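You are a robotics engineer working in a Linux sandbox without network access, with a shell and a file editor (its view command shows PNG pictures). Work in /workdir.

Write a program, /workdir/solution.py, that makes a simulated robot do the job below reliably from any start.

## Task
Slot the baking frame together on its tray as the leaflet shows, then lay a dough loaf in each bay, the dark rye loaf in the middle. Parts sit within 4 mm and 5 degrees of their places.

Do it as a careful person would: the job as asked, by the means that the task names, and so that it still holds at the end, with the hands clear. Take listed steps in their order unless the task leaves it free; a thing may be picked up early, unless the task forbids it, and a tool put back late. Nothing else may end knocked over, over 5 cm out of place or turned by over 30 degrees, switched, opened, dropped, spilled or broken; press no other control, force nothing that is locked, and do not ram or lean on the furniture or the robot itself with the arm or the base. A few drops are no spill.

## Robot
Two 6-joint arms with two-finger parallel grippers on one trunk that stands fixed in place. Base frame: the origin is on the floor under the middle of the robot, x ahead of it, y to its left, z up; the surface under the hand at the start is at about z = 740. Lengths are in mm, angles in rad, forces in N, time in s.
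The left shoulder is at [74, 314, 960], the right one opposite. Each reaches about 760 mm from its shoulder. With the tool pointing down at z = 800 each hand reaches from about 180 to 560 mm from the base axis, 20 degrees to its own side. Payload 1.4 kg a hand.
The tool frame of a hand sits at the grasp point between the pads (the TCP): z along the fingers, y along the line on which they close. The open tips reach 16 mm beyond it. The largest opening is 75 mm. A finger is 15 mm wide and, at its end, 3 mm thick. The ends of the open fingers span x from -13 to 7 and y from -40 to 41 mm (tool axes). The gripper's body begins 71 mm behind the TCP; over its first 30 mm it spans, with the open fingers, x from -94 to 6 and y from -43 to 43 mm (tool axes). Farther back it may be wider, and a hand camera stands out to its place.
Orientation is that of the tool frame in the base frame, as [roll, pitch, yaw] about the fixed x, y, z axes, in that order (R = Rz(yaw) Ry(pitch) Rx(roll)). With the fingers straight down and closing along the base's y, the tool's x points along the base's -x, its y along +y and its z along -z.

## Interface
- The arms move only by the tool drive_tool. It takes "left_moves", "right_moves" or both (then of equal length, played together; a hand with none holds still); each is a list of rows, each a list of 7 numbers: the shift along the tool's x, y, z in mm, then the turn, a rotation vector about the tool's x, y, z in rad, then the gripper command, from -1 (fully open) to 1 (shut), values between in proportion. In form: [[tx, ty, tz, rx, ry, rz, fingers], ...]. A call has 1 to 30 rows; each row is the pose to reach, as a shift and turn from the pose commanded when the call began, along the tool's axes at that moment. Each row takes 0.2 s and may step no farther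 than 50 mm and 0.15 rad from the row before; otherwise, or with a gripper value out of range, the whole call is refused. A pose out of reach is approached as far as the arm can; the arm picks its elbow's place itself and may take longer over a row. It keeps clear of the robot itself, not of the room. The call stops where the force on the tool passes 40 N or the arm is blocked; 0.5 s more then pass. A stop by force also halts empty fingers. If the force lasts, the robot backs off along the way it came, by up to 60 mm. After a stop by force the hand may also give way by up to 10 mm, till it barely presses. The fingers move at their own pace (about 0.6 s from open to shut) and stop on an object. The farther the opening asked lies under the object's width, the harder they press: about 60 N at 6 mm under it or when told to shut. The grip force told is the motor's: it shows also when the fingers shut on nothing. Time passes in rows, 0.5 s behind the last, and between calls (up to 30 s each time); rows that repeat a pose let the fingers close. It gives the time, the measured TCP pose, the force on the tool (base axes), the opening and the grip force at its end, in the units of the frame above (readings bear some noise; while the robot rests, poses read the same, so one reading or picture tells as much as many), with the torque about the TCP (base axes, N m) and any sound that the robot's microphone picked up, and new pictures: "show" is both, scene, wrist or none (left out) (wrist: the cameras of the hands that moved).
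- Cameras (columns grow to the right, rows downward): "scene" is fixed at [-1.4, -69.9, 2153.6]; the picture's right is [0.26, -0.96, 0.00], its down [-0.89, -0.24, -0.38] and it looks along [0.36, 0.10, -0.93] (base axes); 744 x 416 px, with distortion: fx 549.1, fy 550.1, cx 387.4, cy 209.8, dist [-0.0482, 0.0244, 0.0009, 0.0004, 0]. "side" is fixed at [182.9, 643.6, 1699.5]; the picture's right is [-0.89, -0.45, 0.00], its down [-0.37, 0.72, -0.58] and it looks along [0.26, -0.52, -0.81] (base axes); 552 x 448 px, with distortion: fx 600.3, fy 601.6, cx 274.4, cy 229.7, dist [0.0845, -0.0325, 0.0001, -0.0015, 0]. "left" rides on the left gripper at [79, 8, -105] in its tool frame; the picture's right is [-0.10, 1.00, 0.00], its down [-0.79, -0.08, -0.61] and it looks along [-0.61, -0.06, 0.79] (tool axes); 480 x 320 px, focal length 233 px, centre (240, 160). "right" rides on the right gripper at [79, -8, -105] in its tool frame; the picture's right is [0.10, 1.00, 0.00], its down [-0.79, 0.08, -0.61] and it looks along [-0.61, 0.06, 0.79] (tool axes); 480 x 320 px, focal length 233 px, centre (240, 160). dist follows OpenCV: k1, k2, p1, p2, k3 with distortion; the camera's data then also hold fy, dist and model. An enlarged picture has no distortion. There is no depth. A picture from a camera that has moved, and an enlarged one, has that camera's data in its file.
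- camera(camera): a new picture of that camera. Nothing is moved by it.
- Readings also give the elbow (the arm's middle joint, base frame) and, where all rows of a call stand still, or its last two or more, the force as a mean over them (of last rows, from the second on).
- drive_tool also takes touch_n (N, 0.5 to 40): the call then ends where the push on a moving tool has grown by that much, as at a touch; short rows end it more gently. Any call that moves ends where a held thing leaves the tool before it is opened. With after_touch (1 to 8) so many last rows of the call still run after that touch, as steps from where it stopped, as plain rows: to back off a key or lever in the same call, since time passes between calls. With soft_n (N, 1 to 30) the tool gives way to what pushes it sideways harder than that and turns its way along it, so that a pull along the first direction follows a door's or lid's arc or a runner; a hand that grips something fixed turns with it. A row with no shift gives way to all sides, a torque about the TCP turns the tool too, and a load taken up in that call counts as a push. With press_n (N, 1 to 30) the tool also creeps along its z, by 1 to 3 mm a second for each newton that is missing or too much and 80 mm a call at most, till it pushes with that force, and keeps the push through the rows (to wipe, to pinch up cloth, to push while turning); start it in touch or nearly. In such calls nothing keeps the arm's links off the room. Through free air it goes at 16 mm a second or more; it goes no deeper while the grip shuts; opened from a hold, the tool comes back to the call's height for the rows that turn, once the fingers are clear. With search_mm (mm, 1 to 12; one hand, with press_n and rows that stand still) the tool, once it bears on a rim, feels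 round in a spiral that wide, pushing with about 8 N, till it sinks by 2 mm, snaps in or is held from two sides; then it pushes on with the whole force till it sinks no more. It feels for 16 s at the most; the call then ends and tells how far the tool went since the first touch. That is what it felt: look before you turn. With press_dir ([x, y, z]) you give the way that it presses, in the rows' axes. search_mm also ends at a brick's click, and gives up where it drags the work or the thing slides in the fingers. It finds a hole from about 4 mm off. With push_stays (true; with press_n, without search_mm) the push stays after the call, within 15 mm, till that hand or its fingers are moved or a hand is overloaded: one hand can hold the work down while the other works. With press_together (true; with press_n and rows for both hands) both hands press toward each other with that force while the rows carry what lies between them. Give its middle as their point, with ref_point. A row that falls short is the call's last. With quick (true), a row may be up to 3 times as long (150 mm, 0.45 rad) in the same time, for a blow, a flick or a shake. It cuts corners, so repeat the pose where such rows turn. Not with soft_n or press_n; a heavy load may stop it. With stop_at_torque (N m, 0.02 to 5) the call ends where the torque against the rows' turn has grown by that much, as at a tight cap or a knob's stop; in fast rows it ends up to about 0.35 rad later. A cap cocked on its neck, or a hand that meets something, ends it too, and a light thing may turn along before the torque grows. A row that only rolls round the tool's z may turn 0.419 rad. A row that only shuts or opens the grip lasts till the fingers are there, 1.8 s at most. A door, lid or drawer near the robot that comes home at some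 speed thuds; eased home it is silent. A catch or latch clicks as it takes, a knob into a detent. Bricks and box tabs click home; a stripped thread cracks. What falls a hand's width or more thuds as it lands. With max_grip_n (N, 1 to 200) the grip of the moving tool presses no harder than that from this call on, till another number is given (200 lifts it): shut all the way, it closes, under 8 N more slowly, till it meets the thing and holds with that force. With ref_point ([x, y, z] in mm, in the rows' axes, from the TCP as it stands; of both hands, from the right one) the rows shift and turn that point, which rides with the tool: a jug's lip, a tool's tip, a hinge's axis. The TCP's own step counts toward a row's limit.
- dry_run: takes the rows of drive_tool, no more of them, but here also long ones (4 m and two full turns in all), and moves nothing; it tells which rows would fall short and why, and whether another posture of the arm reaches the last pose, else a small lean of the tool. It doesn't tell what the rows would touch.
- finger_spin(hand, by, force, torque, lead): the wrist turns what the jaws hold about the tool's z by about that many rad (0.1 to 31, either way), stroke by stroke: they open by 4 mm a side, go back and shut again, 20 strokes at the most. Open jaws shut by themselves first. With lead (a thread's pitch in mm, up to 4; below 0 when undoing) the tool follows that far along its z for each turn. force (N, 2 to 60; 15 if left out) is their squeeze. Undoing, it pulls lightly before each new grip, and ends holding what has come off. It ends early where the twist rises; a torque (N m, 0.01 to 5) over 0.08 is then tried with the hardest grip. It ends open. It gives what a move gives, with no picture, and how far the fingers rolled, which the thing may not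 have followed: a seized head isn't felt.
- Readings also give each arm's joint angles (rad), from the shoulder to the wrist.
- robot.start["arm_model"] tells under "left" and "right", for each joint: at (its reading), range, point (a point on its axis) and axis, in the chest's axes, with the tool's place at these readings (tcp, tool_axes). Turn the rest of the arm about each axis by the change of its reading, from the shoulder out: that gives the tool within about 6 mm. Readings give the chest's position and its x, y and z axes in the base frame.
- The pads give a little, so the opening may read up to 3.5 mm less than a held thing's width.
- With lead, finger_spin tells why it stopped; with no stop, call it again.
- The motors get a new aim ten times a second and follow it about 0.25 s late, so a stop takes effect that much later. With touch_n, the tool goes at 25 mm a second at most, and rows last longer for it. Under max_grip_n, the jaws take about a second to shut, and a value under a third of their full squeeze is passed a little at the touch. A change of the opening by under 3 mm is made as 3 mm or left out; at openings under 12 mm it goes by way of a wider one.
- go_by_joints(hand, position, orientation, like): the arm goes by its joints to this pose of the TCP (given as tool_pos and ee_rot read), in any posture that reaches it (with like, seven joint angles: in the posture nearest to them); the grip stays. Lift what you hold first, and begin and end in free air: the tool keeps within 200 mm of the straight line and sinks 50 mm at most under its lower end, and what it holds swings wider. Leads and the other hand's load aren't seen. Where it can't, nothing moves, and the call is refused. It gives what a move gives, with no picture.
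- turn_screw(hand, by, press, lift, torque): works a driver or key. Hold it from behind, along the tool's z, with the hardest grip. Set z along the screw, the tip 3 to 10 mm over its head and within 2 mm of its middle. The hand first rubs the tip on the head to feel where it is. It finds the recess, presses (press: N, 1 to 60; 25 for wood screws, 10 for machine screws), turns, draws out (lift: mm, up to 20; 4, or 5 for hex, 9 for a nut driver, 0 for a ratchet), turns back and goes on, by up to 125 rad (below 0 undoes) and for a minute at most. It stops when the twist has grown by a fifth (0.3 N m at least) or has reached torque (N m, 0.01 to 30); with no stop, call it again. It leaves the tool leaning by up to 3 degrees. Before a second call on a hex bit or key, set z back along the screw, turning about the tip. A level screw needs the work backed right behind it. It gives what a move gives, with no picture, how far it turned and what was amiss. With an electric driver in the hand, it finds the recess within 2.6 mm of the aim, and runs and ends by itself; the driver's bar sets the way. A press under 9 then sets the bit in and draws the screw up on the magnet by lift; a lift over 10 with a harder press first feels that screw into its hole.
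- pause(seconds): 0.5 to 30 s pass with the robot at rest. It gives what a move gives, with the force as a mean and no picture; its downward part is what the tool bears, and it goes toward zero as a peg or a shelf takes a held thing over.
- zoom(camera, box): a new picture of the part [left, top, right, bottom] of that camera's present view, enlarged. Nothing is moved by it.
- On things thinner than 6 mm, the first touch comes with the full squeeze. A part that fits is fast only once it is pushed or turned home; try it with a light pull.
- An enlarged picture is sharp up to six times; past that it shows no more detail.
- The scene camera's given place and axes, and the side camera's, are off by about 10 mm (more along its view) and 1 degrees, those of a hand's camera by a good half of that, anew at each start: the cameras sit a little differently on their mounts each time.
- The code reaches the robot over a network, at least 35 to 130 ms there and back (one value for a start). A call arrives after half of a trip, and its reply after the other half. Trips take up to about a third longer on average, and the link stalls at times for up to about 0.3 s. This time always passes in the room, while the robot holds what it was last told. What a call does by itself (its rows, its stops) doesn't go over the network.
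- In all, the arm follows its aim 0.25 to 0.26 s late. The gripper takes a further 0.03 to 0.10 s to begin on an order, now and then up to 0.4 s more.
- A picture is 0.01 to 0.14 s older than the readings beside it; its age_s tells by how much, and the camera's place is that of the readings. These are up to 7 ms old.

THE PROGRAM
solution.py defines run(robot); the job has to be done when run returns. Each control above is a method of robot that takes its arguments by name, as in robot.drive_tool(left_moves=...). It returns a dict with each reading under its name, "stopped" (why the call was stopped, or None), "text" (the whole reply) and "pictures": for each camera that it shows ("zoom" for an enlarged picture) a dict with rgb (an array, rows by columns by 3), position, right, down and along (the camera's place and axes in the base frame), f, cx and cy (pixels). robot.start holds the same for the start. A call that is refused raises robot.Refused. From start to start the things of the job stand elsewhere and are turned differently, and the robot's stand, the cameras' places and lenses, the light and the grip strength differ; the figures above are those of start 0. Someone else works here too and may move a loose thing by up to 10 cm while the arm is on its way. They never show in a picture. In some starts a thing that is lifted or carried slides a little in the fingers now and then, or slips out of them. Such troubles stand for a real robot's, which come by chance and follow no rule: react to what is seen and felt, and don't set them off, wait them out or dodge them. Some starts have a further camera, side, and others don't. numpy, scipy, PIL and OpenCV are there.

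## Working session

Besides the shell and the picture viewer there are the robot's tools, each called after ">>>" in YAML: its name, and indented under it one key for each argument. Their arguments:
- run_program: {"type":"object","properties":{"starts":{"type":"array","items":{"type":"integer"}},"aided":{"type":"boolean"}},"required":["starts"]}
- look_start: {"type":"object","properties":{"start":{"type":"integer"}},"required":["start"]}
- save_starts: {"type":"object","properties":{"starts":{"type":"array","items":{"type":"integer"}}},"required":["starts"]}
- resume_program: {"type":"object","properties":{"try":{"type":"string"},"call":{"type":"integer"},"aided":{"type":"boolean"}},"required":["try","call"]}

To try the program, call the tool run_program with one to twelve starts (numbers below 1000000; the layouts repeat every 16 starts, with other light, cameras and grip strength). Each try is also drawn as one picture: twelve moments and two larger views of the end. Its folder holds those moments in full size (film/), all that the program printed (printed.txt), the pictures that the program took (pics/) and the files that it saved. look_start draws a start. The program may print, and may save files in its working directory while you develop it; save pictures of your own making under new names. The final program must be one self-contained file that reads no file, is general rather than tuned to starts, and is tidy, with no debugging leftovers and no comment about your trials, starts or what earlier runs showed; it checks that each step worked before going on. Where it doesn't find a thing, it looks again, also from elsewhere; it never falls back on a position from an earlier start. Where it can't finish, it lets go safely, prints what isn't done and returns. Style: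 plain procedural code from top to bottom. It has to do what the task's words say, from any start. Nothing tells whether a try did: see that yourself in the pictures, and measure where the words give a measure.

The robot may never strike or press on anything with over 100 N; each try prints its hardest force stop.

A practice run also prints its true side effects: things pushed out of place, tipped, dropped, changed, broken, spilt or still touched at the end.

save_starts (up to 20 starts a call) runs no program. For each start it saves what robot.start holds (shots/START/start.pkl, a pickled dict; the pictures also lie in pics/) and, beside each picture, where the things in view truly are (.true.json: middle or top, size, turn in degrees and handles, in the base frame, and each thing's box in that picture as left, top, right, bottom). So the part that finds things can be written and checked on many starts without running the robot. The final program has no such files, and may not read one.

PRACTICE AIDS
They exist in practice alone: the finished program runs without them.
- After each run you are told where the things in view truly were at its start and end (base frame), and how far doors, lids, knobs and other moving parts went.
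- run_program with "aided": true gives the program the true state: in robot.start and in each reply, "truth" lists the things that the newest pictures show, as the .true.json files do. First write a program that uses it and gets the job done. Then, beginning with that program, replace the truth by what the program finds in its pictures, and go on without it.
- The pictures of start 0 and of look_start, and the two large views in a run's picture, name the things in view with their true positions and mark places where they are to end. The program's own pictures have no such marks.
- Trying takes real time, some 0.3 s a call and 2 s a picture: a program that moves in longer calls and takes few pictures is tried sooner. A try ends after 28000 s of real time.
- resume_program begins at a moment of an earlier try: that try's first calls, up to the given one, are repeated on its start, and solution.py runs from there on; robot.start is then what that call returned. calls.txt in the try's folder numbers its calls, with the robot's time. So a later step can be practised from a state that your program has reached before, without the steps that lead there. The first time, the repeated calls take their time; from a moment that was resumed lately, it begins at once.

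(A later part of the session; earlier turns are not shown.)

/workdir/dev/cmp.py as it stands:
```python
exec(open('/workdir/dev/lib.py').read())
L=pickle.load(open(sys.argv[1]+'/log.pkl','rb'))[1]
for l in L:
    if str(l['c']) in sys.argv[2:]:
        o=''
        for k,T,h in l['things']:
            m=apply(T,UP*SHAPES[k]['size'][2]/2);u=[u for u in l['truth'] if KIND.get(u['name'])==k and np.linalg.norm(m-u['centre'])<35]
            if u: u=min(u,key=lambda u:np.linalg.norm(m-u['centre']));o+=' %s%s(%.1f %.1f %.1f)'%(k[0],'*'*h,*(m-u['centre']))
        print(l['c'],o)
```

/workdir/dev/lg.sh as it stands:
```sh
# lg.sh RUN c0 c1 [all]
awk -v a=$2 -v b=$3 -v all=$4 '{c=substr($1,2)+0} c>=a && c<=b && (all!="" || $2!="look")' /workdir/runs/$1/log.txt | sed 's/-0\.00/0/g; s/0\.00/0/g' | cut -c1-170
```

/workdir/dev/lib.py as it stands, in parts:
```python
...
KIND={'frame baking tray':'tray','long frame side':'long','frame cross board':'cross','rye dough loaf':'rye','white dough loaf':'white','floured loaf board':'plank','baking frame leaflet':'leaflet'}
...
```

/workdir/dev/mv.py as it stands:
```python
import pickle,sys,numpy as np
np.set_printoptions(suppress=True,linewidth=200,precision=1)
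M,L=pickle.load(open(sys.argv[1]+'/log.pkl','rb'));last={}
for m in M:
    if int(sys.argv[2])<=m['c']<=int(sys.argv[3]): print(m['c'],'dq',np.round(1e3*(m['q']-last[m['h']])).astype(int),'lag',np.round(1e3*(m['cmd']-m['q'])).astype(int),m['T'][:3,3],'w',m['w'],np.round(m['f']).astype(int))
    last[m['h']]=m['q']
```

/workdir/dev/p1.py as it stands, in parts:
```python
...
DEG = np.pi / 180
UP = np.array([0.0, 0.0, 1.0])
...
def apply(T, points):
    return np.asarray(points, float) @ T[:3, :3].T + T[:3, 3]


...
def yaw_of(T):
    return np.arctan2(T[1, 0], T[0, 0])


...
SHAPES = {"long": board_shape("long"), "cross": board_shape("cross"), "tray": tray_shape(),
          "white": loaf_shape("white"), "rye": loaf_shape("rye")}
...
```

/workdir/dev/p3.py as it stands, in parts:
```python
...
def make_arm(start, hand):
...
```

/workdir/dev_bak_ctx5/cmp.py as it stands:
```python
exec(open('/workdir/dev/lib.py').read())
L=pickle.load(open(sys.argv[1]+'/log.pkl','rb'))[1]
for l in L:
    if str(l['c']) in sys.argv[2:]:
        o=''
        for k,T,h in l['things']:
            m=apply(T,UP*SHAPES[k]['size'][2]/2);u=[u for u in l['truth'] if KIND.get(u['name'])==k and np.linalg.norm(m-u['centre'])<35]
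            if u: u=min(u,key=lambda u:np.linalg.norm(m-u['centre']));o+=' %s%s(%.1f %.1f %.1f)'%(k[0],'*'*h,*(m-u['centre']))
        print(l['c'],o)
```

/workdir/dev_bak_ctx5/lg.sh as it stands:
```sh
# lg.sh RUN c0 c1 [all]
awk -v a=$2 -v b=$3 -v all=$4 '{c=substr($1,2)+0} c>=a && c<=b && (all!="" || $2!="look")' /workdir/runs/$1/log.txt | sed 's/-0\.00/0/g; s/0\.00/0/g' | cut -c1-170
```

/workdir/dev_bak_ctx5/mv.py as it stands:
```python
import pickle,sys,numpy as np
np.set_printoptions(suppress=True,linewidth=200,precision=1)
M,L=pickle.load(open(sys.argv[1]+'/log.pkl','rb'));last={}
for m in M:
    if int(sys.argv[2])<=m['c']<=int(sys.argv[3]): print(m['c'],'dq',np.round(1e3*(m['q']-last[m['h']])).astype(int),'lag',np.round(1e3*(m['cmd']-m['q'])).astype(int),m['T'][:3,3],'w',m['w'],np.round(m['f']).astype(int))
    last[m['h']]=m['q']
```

```bash
cd /workdir && sh dev/lg.sh 013_start34 392 465 1; python dev/mv.py runs/013_start34 397 411; echo; sh dev/lg.sh 013_start44 380 560 | grep -v "^c[0-9]* z7" | tail -40
```

```text
c392 == detour R15(u22 t42 l6 s) (610.0 -155.0 740.0) yaw 22.50 tilt 0.0 0.0
c396   look 50/55 66/66 27/36 r d[-0.4 0.4 0.1 | -0.01 -0.03 0.01] w:0.93
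c398   look 28/37 r d[-0.1 0.3 0.3 | 0 0.02 -0.01]
c402   look 38/48 r d[-0.0 -0.2 0.5 | 0.02 -0.07 -0.04]
c406 grip miss 4.3
c408 STOPPED stopped in row 7 (right hand): the held thing left the tool; the commanded pose is now the measured one
c408 STOPPED stopped in row 7 (right hand): the held thing left the tool; the commanded pose is now the measured one
c408 STOPPED stopped in row 7 (right hand): the held thing left the tool; the commanded pose is now the measured one
c408 DROPPED width 21.1
c410 SEARCH
c417 == white -88.0 X
c421 == detour R14(u22 t42 l6 s) (610.0 -155.0 740.0) yaw 22.50 tilt 0.0 0.0
c425   look 58/59 69/69 21/36 r d[0.0 0.1 -0.0 | 0.01 0.01 0.02] w:0.93
c427   look 23/37 r d[0.0 0.2 0.4 | 0.01 0.01 -0.02]
c430   look 33/49 r d[0.0 -0.6 0.7 | -0.06 -0.10 -0.05]
c431 grip miss 1.3
c433 STOPPED stopped in row 9 (right hand): the held thing left the tool; the commanded pose is now the measured one
c433 STOPPED stopped in row 9 (right hand): the held thing left the tool; the commanded pose is now the measured one
c433 STOPPED stopped in row 9 (right hand): the held thing left the tool; the commanded pose is now the measured one
c433 DROPPED width 16.7
c434 SEARCH
c441 == white -88.0 X
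c445 == detour R14(u22 t42 l6 s) (610.0 -155.0 740.0) yaw 22.50 tilt 0.0 0.0
c449   look 56/59 70/70 29/35 r d[0.5 -0.3 0.2 | 0.07 0.06 -0.03] w:0.93
c451   look 28/37 r d[0.2 0.3 0.0 | 0 -0.02 -0.02]
c453   look 32/47 r d[0.3 -0.3 -0.2 | -0.04 -0.11 -0.05]
c456 grip miss 2.1
c458 STOPPED stopped in row 12 (right hand): the held thing left the tool; the commanded pose is now the measured one
c458 STOPPED stopped in row 12 (right hand): the held thing left the tool; the commanded pose is now the measured one
c458 STOPPED stopped in row 12 (right hand): the held thing left the tool; the commanded pose is now the measured one
c458 DROPPED width 24.2
c459 SEARCH
c465 == white -88.0 X
397 dq [ -6  93 -50 -33  11   2] lag [ -6  26 -21 -12  12   9] [ 650.3 -281.6  817.6] w 75.0 [-12   0   1]
399 dq [ 1 -3  2  2 -4  1] lag [ -1  -5  -6  15 -14  12] [ 650.3 -281.4  817.8] w 75.0 [-1  0 -2]
400 dq [ 1  0  0  7 -8  4] lag [ -1  -7  -4  10 -12  12] [ 648.9 -282.6  817.2] w 75.0 [-3  0 -1]
401 dq [ -24  281 -363   61   24   17] lag [-8 25 -6 10 12 11] [ 691.  -292.2  772.6] w 75.0 [-14   0   4]
403 dq [-7  0 -6 11 21 -3] lag [ -7  -9   2  17  11 -12] [ 690.8 -293.2  773.3] w 75.0 [-7  0 -1]
404 dq [ 1 -6 11 -5 -4  0] lag [ -2  -4  10   3 -13 -14] [ 690.  -293.1  773.2] w 75.0 [8 0 1]
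405 dq [  0  -2  13 -20  -5   0] lag [ -1  -7  10  -4 -12   1] [ 691.  -293.9  772.1] w 75.0 [ 9  0 -1]
406 dq [ 0 -2  4 -2  0  0] lag [ -1  -7  -8  29  -1 -13] [ 690.9 -293.8  772.2] w 75.0 [13  1 -2]
407 dq [ 0  0 -1  8  4 -5] lag [-1 -8 -7 21 -5 -8] [ 689.9 -293.   771.8] w 48.2 [10  0  0]
408 dq [  0 -76 -66  88   1   1] lag [  -1 -117  -78  170   -4   -1] [ 699.6 -292.3  832.1] w 21.1 [-1  0  0]
408 dq [0 0 0 0 0 0] lag [0 0 0 0 0 0] [170.6 543.1 970.7] w 28.6 [0 0 0]
408 dq [0 0 0 0 0 0] lag [  -1 -117  -78  170   -4   -1] [ 699.6 -292.3  832.1] w 21.1 [-1  0  0]
409 dq [ 0  1 -1  0  0  0] lag [ 0 -1  1  0  0  0] [ 699.8 -292.1  832.1] w 33.0 [-1 -1  0]
410 dq [ -1 -25 -35  35   0   0] lag [  1 -28 -24  24  -1   1] [ 703.2 -292.8  856.6] w 33.0 [ 0  0 -4]
411 dq [0 1 0 2 0 0] lag [ 0 -1  0 -2  0  0] [ 702.8 -292.7  855.8] w 33.0 [-2  1 -2]

c390 grip miss 5.2
c391 DROPPED width 18.4
c394 SEARCH
c400 == white -88.0 X
c404 == detour R15(u3 t16 l30 s) (635.0 -230.0 740.0) yaw 157.50 tilt 0.0 0.0
c415 SEARCH
c420 == white -88.0 X
c424 == detour R20(u7 t0 l30 s) (635.0 -230.0 740.0) yaw 135.00 tilt 0.0 0.0
c435 SEARCH
c440 == white -88.0 X
c444 == detour R19(u20 t8 l30 s) (635.0 -230.0 740.0) yaw 157.50 tilt 0.0 0.0
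c458 SEARCH
c463 == white -88.0 X
c467 == detour R20(u20 t8 l30 s) (635.0 -230.0 740.0) yaw 157.50 tilt 0.0 0.0
c480 SEARCH
c485 == white -88.0 X
c489 == detour R19(u20 t8 l30 s) (635.0 -230.0 740.0) yaw 157.50 tilt 0.0 0.0
c505 SEARCH
c510 == white -88.0 X
c514 == detour R20(u20 t8 l30 s) (635.0 -230.0 740.0) yaw 157.50 tilt 0.0 0.0
c527 SEARCH
c532 == white -88.0 X
c536 == detour R19(u7 t0 l30 s) (635.0 -230.0 740.0) yaw 135.00 tilt 0.0 0.0
c548 SEARCH
c557 == nudge R0(u6 t8)[3.0 -0.4 0.0 | 0 0 0.24]
```

```bash
cd /workdir && cat dev/sh.py; python dev/sh.py runs/013_start34 397 403 2>&1 | tail -2; ls runs/013_start34/l39*.jpg runs/013_start34/l40*.jpg
```

```text
exec(open('/workdir/dev/lib.py').read())
def crop(i):
    m=i.max(2)>12; return i[:np.flatnonzero(m.sum(1)>20)[-1]+1,:np.flatnonzero(m.sum(0)>20)[-1]+1]
ims=[crop(cv2.imread('%s/l%03d.jpg'%(sys.argv[1],int(c)))) for c in sys.argv[2:]]
ims=[cv2.resize(i,(int(i.shape[1]*260/i.shape[0]),260),interpolation=cv2.INTER_AREA) for i in ims]
rows=[[]]
for i in ims:
    if sum(j.shape[1] for j in rows[-1])+i.shape[1]>1300 and rows[-1]: rows.append([])
    rows[-1].append(i)
sheet([np.hstack(r) for r in rows],1,'/workdir/v/a.png')
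      ^^^^^
AttributeError: 'NoneType' object has no attribute 'max'
runs/013_start34/l396.jpg
runs/013_start34/l398.jpg
runs/013_start34/l402.jpg
```

```bash
cd /workdir && python dev/sh.py runs/013_start34 425 427 430 453 2>&1 | tail -2; python dev/cmp.py runs/013_start34 396 425 449 | cut -c1-200
```

```text
396  t(3.1 -1.1 -0.0) l(4.0 -1.2 0.5) l(3.8 -2.5 0.5) c(2.9 -0.5 -0.5) c(2.9 -0.8 -0.5) c(4.6 -1.7 -0.5) c(3.8 -0.9 0.5) w(3.8 -1.1 -0.0) r(0.4 -2.1 0.0) w(5.1 2.3 -2.2)
425  t(3.1 -1.1 -0.0) l(4.0 -1.1 0.5) l(3.8 -2.4 0.5) c(2.9 -0.5 -0.5) c(3.0 -0.8 -0.5) c(4.6 -1.7 -0.5) c(3.8 -0.9 0.5) w(3.7 -1.1 -0.0) r(0.5 -1.9 0.0) w(6.0 1.3 -2.9)
449  t(3.1 -1.1 -0.0) l(3.9 -1.0 0.5) l(3.8 -2.4 0.5) c(2.9 -0.4 -0.5) c(3.0 -0.8 -0.5) c(4.6 -1.7 -0.5) c(3.8 -0.9 0.5) w(3.6 -1.2 -0.0) r(0.6 -1.8 0.0) w(6.3 1.8 -2.0)
```

View /workdir/v/a.png

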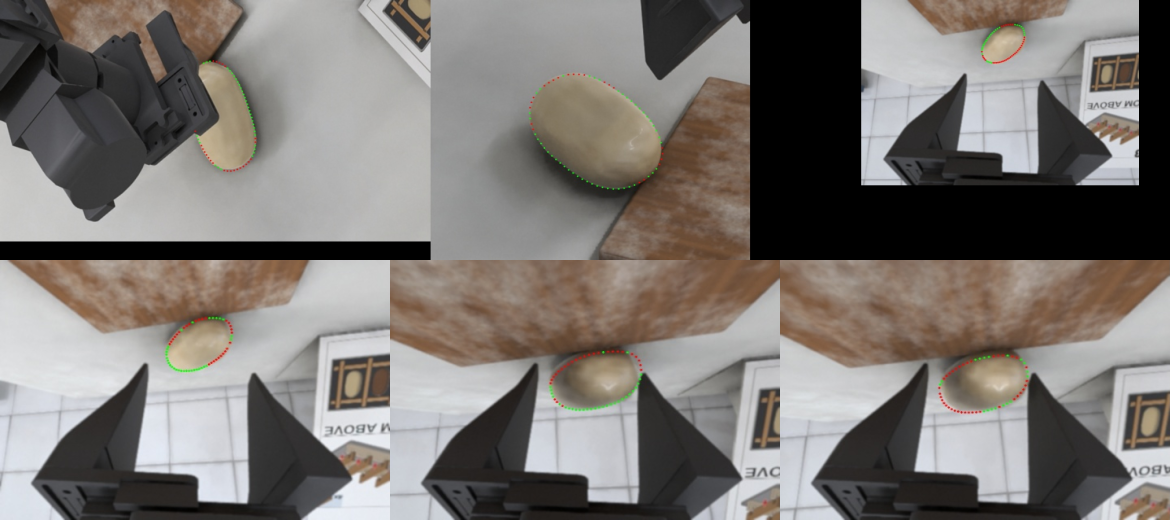

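```bash
cd /workdir && cat > dev/ob.py <<'EOF'
# ob.py RUN kind x y c0 c1 : estimate of the thing nearest (x,y) per look, tool pose in its frame
exec(open('/workdir/dev/lib.py').read())
run,kind=sys.argv[1:3];x,y,c0,c1=map(float,sys.argv[3:7])
M,L=pickle.load(open(run+'/log.pkl','rb'))
for l in L:
    if c0<=l['c']<=c1:
        C=[T for k,T,h in l['things'] if k==kind]
        if not C: continue
        T=min(C,key=lambda T:np.hypot(T[0,3]-x,T[1,3]-y));m=apply(T,UP*SHAPES[kind]['size'][2]/2)
        o='c%d mid %s yaw %.0f pitch %.1f roll %.0f'%(l['c'],m.round(1),yaw_of(T)/DEG,np.arcsin(T[2,0])/DEG,np.arcsin(T[2,1])/DEG)
        if l['truth']:
            t=min([t for t in l['truth'] if KIND.get(t['name'])==kind] or [dict(centre=[0,0,0],yaw=0)],key=lambda t:np.hypot(t['centre'][0]-x,t['centre'][1]-y));o+=' true %s %.0f'%(t['centre'],t['yaw'])
        if l['tool'] is not None: o+=' tips %s'%apply(l['tool'],(0,0,16)).round(1)
        print(o)
EOF
python dev/ob.py runs/013_start34 white 712 -313 385 460; python dev/ob.py runs/013_start44 white 700 -362 370 436; python - <<'EOF'
exec(open('/workdir/dev/lib.py').read())
st=pickle.load(open('/workdir/shots/0/start.pkl','rb'));a=make_arm(st,'right');print(a['limits'].T/DEG);print(a['points']);print(a['square_tool'][:3,3])
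EOF
```

```text
c396 mid [ 711.1 -301.7  762.8] yaw 137 pitch 3.2 roll 12 true [706.0, -304.0, 765.0] 135 tips [ 650.7 -283.6  836.8]
c398 mid [ 710.5 -302.2  763. ] yaw 137 pitch 3.0 roll 10 true [706.0, -304.0, 765.0] 135 tips [ 660.5 -284.   805.1]
c402 mid [ 710.3 -302.6  763.3] yaw 137 pitch 4.0 roll 9 true [706.0, -304.0, 765.0] 135 tips [ 701.2 -295.1  760. ]
c425 mid [ 713.  -300.7  762.1] yaw 150 pitch 4.4 roll 12 true [707.0, -302.0, 765.0] 148 tips [ 648.9 -296.1  837.6]
c427 mid [ 712.7 -301.3  762.3] yaw 150 pitch 4.3 roll 11 true [707.0, -302.0, 765.0] 148 tips [ 661.7 -296.   806.1]
c430 mid [ 712.9 -301.1  762.7] yaw 149 pitch 5.4 roll 10 true [707.0, -302.0, 765.0] 148 tips [ 701.9 -299.2  757.6]
c449 mid [ 709.3 -297.2  763. ] yaw 154 pitch 5.5 roll 12 true [703.0, -299.0, 765.0] 153 tips [ 645.8 -296.8  837. ]
c451 mid [ 709.4 -297.9  763.1] yaw 154 pitch 6.0 roll 12 true [703.0, -299.0, 765.0] 153 tips [ 657.7 -297.8  808. ]
c453 mid [ 709.9 -297.9  763.2] yaw 154 pitch 7.2 roll 11 true [703.0, -299.0, 765.0] 153 tips [ 695.4 -295.2  756.9]
c371 mid [ 692.  -355.3  765.8] yaw 73 pitch -5.5 roll 5 true [694.0, -362.0, 767.0] -107 tips [474.9 -70.4 830.3]
c381 mid [ 692.  -354.9  765.3] yaw 72 pitch -3.4 roll 11 true [694.0, -362.0, 767.0] -107 tips [ 653.  -365.4  842.6]
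c383 mid [ 692.7 -355.5  764.9] yaw 72 pitch -3.4 roll 12 true [694.0, -362.0, 767.0] -107 tips [ 661.5 -363.8  816.8]
c386 mid [ 692.6 -354.5  764.6] yaw 72 pitch -4.0 roll 12 true [694.0, -362.0, 767.0] -107 tips [ 689.6 -362.2  771.1]
c408 mid [ 705.3 -357.7  757. ] yaw 94 pitch 2.7 roll -3 true [707.0, -365.0, 759.0] -86 tips [ 658.5 -361.6  849.5]
c410 mid [ 705.  -357.7  757.1] yaw 94 pitch 2.1 roll -3 true [707.0, -365.0, 759.0] -86 tips [ 669.  -354.2  806. ]
c413 mid [ 705.8 -356.3  757.2] yaw 95 pitch 0.7 roll -2 true [707.0, -365.0, 759.0] -86 tips [ 707.1 -361.4  774. ]
c428 mid [ 705.2 -357.5  757. ] yaw 94 pitch 2.2 roll -4 true [707.0, -365.0, 759.0] -86 tips [ 671.9 -345.8  849.1]
c430 mid [ 704.9 -358.1  757.1] yaw 93 pitch 2.5 roll -5 true [707.0, -365.0, 759.0] -86 tips [ 679.5 -347.4  806.4]
c432 mid [ 705.4 -358.4  757.3] yaw 93 pitch 2.3 roll -4 true [707.0, -365.0, 759.0] -86 tips [ 708.3 -352.8  771.8]
[[-148.  -88.  -88. -178.  -88. -118.]
 [ 173.  118.   85.   -2.   88.  118.]]
[[  60.   -300.    -40.9 ]
 [  80.03 -300.      0.  ]
 [  80.02 -299.99  263.96]
 [ 324.96 -299.99  324.02]
 [ 364.47 -300.    250.05]
 [ 324.97 -300.01  214.72]]
[ 280.96 -299.97   83.74]
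```

```bash
cd /workdir
for r in 013_start32 013_start34 013_start44; do echo $r; awk '/== (white|rye)/{p=1} p' runs/$r/log.txt | grep -E "== (white|rye|detour) [^X]*\(|in hand|grip miss|left at|stray" | sed 's/-0\.00/0/g; s/0\.00/0/g' | cut -c1-75 | head -22; done
```

```text
013_start32
c309 == white 88.0 R6(u21 t24)
c319 grip miss 1.5
c325 in hand [-1.7 -0.1 -3.0 | 0.03 -1.38 -1.77] w42.2
c350 left at [0.0 -0.3 -0.0 | 0 0 0.34]
c350 == rye 0.0 R1(u7 t16)
c358 grip miss 1.2
c364 in hand [-0.8 -0.2 -0.8 | 0.04 -0.43 -0.36] w45.1
c385 left at [2.6 0.4 0.0 | 0 0 0.88]
c391 == detour R9(u24 t42) (410.0 270.0 740.0) yaw 67.50 tilt 0.0 0.0
c408 == detour R7(u12 t42) (385.0 270.0 740.0) yaw 67.50 tilt 0.0 0.0
c419 grip miss 2.0
c426 in hand [3.4 0.3 -5.4 | -0.03 -4.37 -4.03] w46.4
c437 left at [-0.6 0.2 -1.1 | -1.24 2.68 1.84]
c437 == white -88.0 L2(u9 t24)
c450 grip miss 0.8
c456 in hand [-1.1 -0.1 -1.6 | 0.02 1.41 0.28] w45.1
c477 left at [1.5 -2.6 -0.0 | 0 0 -1.83]
013_start34
c237 == white 88.0 R3(u9 t24)
c251 grip miss 1.9
c258 in hand [3.5 0.1 -2.6 | -0.04 -3.78 0.82] w45.2
c277 left at [-0.2 0.4 -0.0 | 0 0 0.38]
c277 == rye 0.0 R1(u7 t16)
c287 grip miss 1.5
c296 == rye 0.0 R1(u7 t16)
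c306 grip miss 1.9
c312 in hand [2.6 0.1 -3.2 | -0.01 -2.59 -0.84] w45.2
c334 left at [2.1 -0.7 0.0 | 0 0 -2.76]
c340 == detour R19(u-3 t-8 l-36 s) (410.0 270.0 740.0) yaw 157.50 tilt 0.0 
c354 grip miss 10.4
c366 == detour R17(u22 t42 l6 s) (610.0 -155.0 740.0) yaw 22.50 tilt 0.0 0.
c378 grip miss 4.1
c392 == detour R15(u22 t42 l6 s) (610.0 -155.0 740.0) yaw 22.50 tilt 0.0 0.
c406 grip miss 4.3
c421 == detour R14(u22 t42 l6 s) (610.0 -155.0 740.0) yaw 22.50 tilt 0.0 0.
c431 grip miss 1.3
c445 == detour R14(u22 t42 l6 s) (610.0 -155.0 740.0) yaw 22.50 tilt 0.0 0.
c456 grip miss 2.1
013_start44
c294 == white 88.0 R1(u7 t16)
c304 grip miss 1.4
c310 in hand [-3.1 -0.1 -1.6 | 0 2.57 -0.18] w45.2
c337 left at [2.2 -0.8 -0.0 | 0 0 0.20]
c337 == rye 0.0 R0(u4 t-0)
c347 grip miss 1.7
c353 in hand [-1.0 -0.0 -4.5 | 0 0.52 -0.56] w45.2
c371 left at [2.7 -0.4 0.0 | 0 0 0.46]
c376 == detour R15(u9 t8 l-30 s) (635.0 -205.0 740.0) yaw 45.00 tilt 0.0 0.
c390 grip miss 5.2
c404 == detour R15(u3 t16 l30 s) (635.0 -230.0 740.0) yaw 157.50 tilt 0.0 0
c424 == detour R20(u7 t0 l30 s) (635.0 -230.0 740.0) yaw 135.00 tilt 0.0 0.
c444 == detour R19(u20 t8 l30 s) (635.0 -230.0 740.0) yaw 157.50 tilt 0.0 0
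c467 == detour R20(u20 t8 l30 s) (635.0 -230.0 740.0) yaw 157.50 tilt 0.0 0
c489 == detour R19(u20 t8 l30 s) (635.0 -230.0 740.0) yaw 157.50 tilt 0.0 0
c514 == detour R20(u20 t8 l30 s) (635.0 -230.0 740.0) yaw 157.50 tilt 0.0 0
c536 == detour R19(u7 t0 l30 s) (635.0 -230.0 740.0) yaw 135.00 tilt 0.0 0.
```

```bash
cd /workdir && for r in 32 34 44; do grep FINAL runs/013_start$r/log.txt; c=$(grep look runs/013_start$r/log.txt | awk 'NF>10' | tail -1 | cut -d' ' -f1 | tr -d c); python dev/cmp.py runs/013_start$r $c | cut -c1-220; done; python dev/ob.py runs/013_start44 rye 478 -84 350 372;  python dev/ob.py runs/013_start44 white 486 3 308 338; python dev/ob.py runs/013_start32 rye 450 10 360 386; sh dev/lg.sh 013_start34 277 296 1
```

```text
c519 FINAL l(1.5 0.9 0.2) l(0.9 1.2 0.2) c(0.4 -0.6 0.4) c(1.4 -0.6 0.4) c(1.9 -1.0 0.2) c(1.7 -1.1 0.3) w(1.3 0.0 1.7) r(2.9 0.5 1.0) w(2.4 -1.2 -1.5)
508  t(4.1 20.7 -0.0) l(3.4 20.2 0.5) c(5.1 19.6 -0.5) c(3.9 20.3 -0.5) c(3.4 20.3 0.5) l(4.0 20.1 0.5) c(3.3 20.9 0.5) w(3.8 21.0 -0.0) w(3.9 20.4 0.0) r(3.2 19.8 -0.0)
453  t(3.1 -1.1 -0.0) l(3.9 -1.0 0.5) l(3.8 -2.4 0.5) c(2.9 -0.4 -0.5) c(3.0 -0.8 -0.5) c(4.6 -1.7 -0.5) c(3.8 -0.9 0.5) w(3.6 -1.2 -0.0) r(0.6 -1.8 0.0) w(6.9 1.1 -1.8)
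545  t(3.4 11.5 0.0) l(4.4 10.6 0.5) c(1.3 12.8 0.6) c(2.5 11.9 0.6) l(4.0 13.9 0.5) c(6.5 12.0 0.5) c(5.3 13.7 -0.5) w(5.7 12.7 0.0) r(3.2 12.1 0.0) w(-1.2 6.5 -2.3)
c353 mid [484.1 -72.  863.1] yaw 171 pitch -0.8 roll -0 true [478.0, -86.0, 869.0] -8 tips [479.4 -71.3 860.5]
c359 mid [479.7 -72.2 808.3] yaw 172 pitch -0.5 roll -0 true [474.0, -87.0, 814.0] -6 tips [475.  -71.6 805.6]
c364 mid [480.4 -71.7 768.3] yaw 172 pitch -0.3 roll -0 true [475.0, -86.0, 774.0] -7 tips [475.7 -71.1 765.6]
c371 mid [478.4 -70.8 763. ] yaw 173 pitch 0.0 roll 0 true [475.0, -83.0, 763.0] -6 tips [474.9 -70.4 830.3]
c310 mid [498.7  10.8 864.1] yaw 170 pitch -2.2 roll 0 true [491.0, -2.0, 867.0] -8 tips [493.5  11.6 858.7]
c320 mid [493.4  14.4 811.5] yaw 171 pitch -0.9 roll -0 true [486.0, 2.0, 815.0] -7 tips [488.1  15.2 806.4]
c326 mid [491.9  17.1 772. ] yaw 172 pitch 0.2 roll -1 true [484.0, 4.0, 775.0] -6 tips [486.5  17.9 767. ]
c331 mid [493.2  15.8 772.7] yaw 172 pitch -0.3 roll -0 true [486.0, 3.0, 776.0] -6 tips [487.8  16.5 767.6]
c337 mid [491.2  16.4 763. ] yaw 172 pitch -0.0 roll -0 true [486.0, 3.0, 763.0] -6 tips [483.2  18.6 821.5]
c364 mid [458.5  28.3 866.6] yaw 174 pitch -0.5 roll 0 true [454.0, 8.0, 870.0] -5 tips [454.7  28.5 860.4]
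c371 mid [453.2  30.4 813.6] yaw 176 pitch 0.5 roll -0 true [448.0, 10.0, 817.0] -4 tips [449.1  30.5 807.2]
c378 mid [454.   30.1 775.6] yaw 175 pitch 0.1 roll -0 true [449.0, 10.0, 778.0] -4 tips [449.9  30.1 769.2]
c385 mid [451.1  30.1 763. ] yaw 176 pitch -0.0 roll -0 true [449.0, 10.0, 763.0] -4 tips [443.   34.4 833.6]
c277   look 416/479 565/616 382/416 r d[0.0 0.2 -0.0 | -0.08 -0.06 0.02] w:0.75
c277 left at [-0.2 0.4 -0.0 | 0 0 0.38]
c277 == rye 0.0 R1(u7 t16)
c281   look 60/64 99/105 197/238 r d[-0.3 0.2 0.1 | 0.01 -0.04 -0.06] r:0.86
c283   look 168/203 r d[0.1 -0.1 0.1 | 0.02 -0.02 0.01]
c286   look 117/132 r d[-0.0 -0.2 0.2 | -0.01 -0.06 0.02]
c287 grip miss 1.5
c289 STOPPED stopped in row 9 (right hand): the held thing left the tool; the commanded pose is now the measured one
c289 STOPPED stopped in row 9 (right hand): the held thing left the tool; the commanded pose is now the measured one
c289 STOPPED stopped in row 9 (right hand): the held thing left the tool; the commanded pose is now the measured one
c289 DROPPED width 19.5
c290 SEARCH
c296 == rye 0.0 R1(u7 t16)
```

```bash
cd /workdir && python dev/ob.py runs/013_start34 rye 411 -289 277 313; python dev/mv.py runs/013_start34 287 289;  python dev/mv.py runs/013_start34 306 308; sh dev/lg.sh 013_start34 378 384; python dev/mv.py runs/013_start34 379 380;python dev/mv.py runs/013_start34 432 433;python dev/mv.py runs/013_start34 457 458; cat dev/b10.py
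```

```text
c277 mid [ 416.  -291.1  768.4] yaw 64 pitch -1.3 roll 5 true [411.0, -289.0, 771.0] 58 tips [416.9  92.8 831.6]
c281 mid [ 416.6 -291.1  768. ] yaw 58 pitch -2.3 roll -15 true [411.0, -289.0, 771.0] 58 tips [ 407.9 -307.3  827.4]
c283 mid [ 416.7 -291.1  768.4] yaw 59 pitch -2.0 roll -15 true [411.0, -289.0, 771.0] 58 tips [ 410.8 -304.1  804.4]
c286 mid [ 416.4 -291.2  769.2] yaw 59 pitch -1.0 roll -15 true [411.0, -289.0, 771.0] 58 tips [ 415.3 -294.9  761.5]
c300 mid [ 416.4 -291.1  768.4] yaw 59 pitch -2.4 roll -15 true [411.0, -290.0, 771.0] 58 tips [ 406.3 -309.2  828.4]
c302 mid [ 416.3 -291.3  768.8] yaw 59 pitch -1.8 roll -15 true [411.0, -290.0, 771.0] 58 tips [ 406.2 -302.4  802.1]
c305 mid [ 416.  -291.5  769.1] yaw 60 pitch -0.9 roll -15 true [411.0, -290.0, 771.0] 58 tips [ 416.1 -294.   763.5]
c312 mid [438.    5.5 866. ] yaw 2 pitch 1.3 roll -0 true [434.0, 7.0, 868.0] 1 tips [433.3   5.2 862.3]
287 dq [-1  0  0  4  5 15] lag [ 1 -3  4  9 11 10] [ 413.2 -298.3  777.1] w 74.6 [ 1  0 -1]
288 dq [0 0 0 0 2 2] lag [ 1 -2  4  8  9  8] [ 413.2 -298.   777.2] w 46.3 [2 0 0]
289 dq [  -2 -140  -80  216   -1    0] lag [  3 -72 -92 143   1   0] [ 411.7 -298.5  839.3] w 19.5 [ 0 -1  1]
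289 dq [  5   7 -14   2  -2  -2] lag [ 2 10 -5  9 -8 -7] [170.7 543.2 970.6] w 28.6 [ 0  0 -1]
289 dq [0 0 0 0 0 0] lag [  3 -72 -92 143   1   0] [ 411.7 -298.5  839.3] w 19.5 [ 0 -1  1]
306 dq [-1 -1  0  8 -1 11] lag [ 1 -3 -1  9  0 10] [ 412.7 -298.   779.1] w 75.0 [-2  0 -1]
307 dq [0 0 0 0 0 0] lag [ 0 -2 -1  8  0 10] [ 412.5 -297.9  779.1] w 45.2 [0 0 0]
308 dq [  -2 -179 -165  353    0    0] lag [  2 -31 -18   8  -1  -2] [ 410.8 -298.5  873.7] w 45.2 [ 0  0 -5]
c378 grip miss 4.1
c380 STOPPED stopped in row 10 (right hand): the held thing left the tool; the commanded pose is now the measured one
c380 STOPPED stopped in row 10 (right hand): the held thing left the tool; the commanded pose is now the measured one
c380 STOPPED stopped in row 10 (right hand): the held thing left the tool; the commanded pose is now the measured one
c380 DROPPED width 23.4
c381 SEARCH
379 dq [-2  1 -4 17  9 -9] lag [ -4 -10   1   8   3  -3] [ 695.9 -300.8  761.4] w 47.0 [-7 -1 -1]
380 dq [   2 -132  -80  155    0    2] lag [  -2  -58 -122  156   -4   -2] [ 706.1 -299.5  853.8] w 23.4 [2 0 0]
380 dq [0 0 0 0 0 0] lag [0 0 0 0 0 0] [170.6 543.1 970.7] w 28.6 [ 0  0 -1]
380 dq [0 0 0 0 0 0] lag [  -2  -58 -122  156   -4   -2] [ 706.1 -299.5  853.8] w 23.4 [2 0 0]
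432 dq [ 1 -4  7 -4  7 -2] lag [ -2  -3 -11   8   2  -8] [ 688.  -295.2  769.3] w 47.7 [0 1 0]
433 dq [  1 -89 -97 138   0   0] lag [  -1 -135    9   98    0   -1] [ 695.8 -295.   843.3] w 16.7 [-1  0  1]
433 dq [0 0 0 0 0 0] lag [0 0 0 0 0 0] [170.6 543.  970.7] w 28.6 [0 0 0]
433 dq [0 0 0 0 0 0] lag [  -1 -135    9   98    0   -1] [ 695.8 -295.   843.3] w 16.7 [-1  0  1]
457 dq [ 0 -1  2 -9  5 -1] lag [ -1  -5 -11  -3  -2   1] [ 687.  -295.9  773. ] w 44.7 [ 2  0 -1]
458 dq [   0 -194  -37  187    0    0] lag [-1  2 -9 43  4  0] [ 680.6 -295.9  883.7] w 24.2 [1 0 0]
458 dq [0 0 0 0 0 0] lag [0 0 0 0 0 0] [170.6 543.  970.7] w 28.6 [0 0 0]
458 dq [0 0 0 0 0 0] lag [-1  2 -9 43  4  0] [ 680.6 -295.9  883.7] w 24.2 [1 0 0]
exec(open('/workdir/dev/lib.py').read())
S=pickle.load(open('/tmp/heldset.pkl','rb'));np.set_printoptions(precision=1);ims=[]
for run,c,kind,T,views,others,true,tool,w in S:
    views=[dict(v,image=v['image'].astype(np.float32)) for v in views];oth=[node(o,None,shape=SHAPES[k]) for k,o in others]
    sq=(1.02,(w+1)/52,1.02);sh=SHAPES[kind];sh=dict(sh,hull=sh['hull']*sq,blocks=sh['blocks']*sq)
    ahead=unit(-tool[:3,0]*(1,1,0));o=''
    for vs in (views,[views[0],views[-1]],views[-1:]):
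        t=node(inverse(tool)@T,None,node(tool,None),kind=kind,shape=sh);t['cov']=leeway(t,3);fit(vs,[t],[t],oth,coarse=[t]);e=middle(t)-true
        o+=' | %4.1f %4.1f p%3.0f %3d/%3d'%(e@ahead,e[2],placed(t)[2,0]/DEG*np.sign(placed(t)[:3,0]@ahead),t['found'],t['shown'])
    print(run[9:],c,kind[0],'t%2.0f'%(np.arcsin(tool[:3,2]@ahead)/DEG),'w%.0f'%w,o)
    v=views[-1];p=project(v,middle(t))[0].astype(int)*2;ims.append(draw(v)[max(0,p[1]-190):p[1]+150,p[0]-140:p[0]+140])
sheet(ims[::3],6,'v/a.png',200)
```

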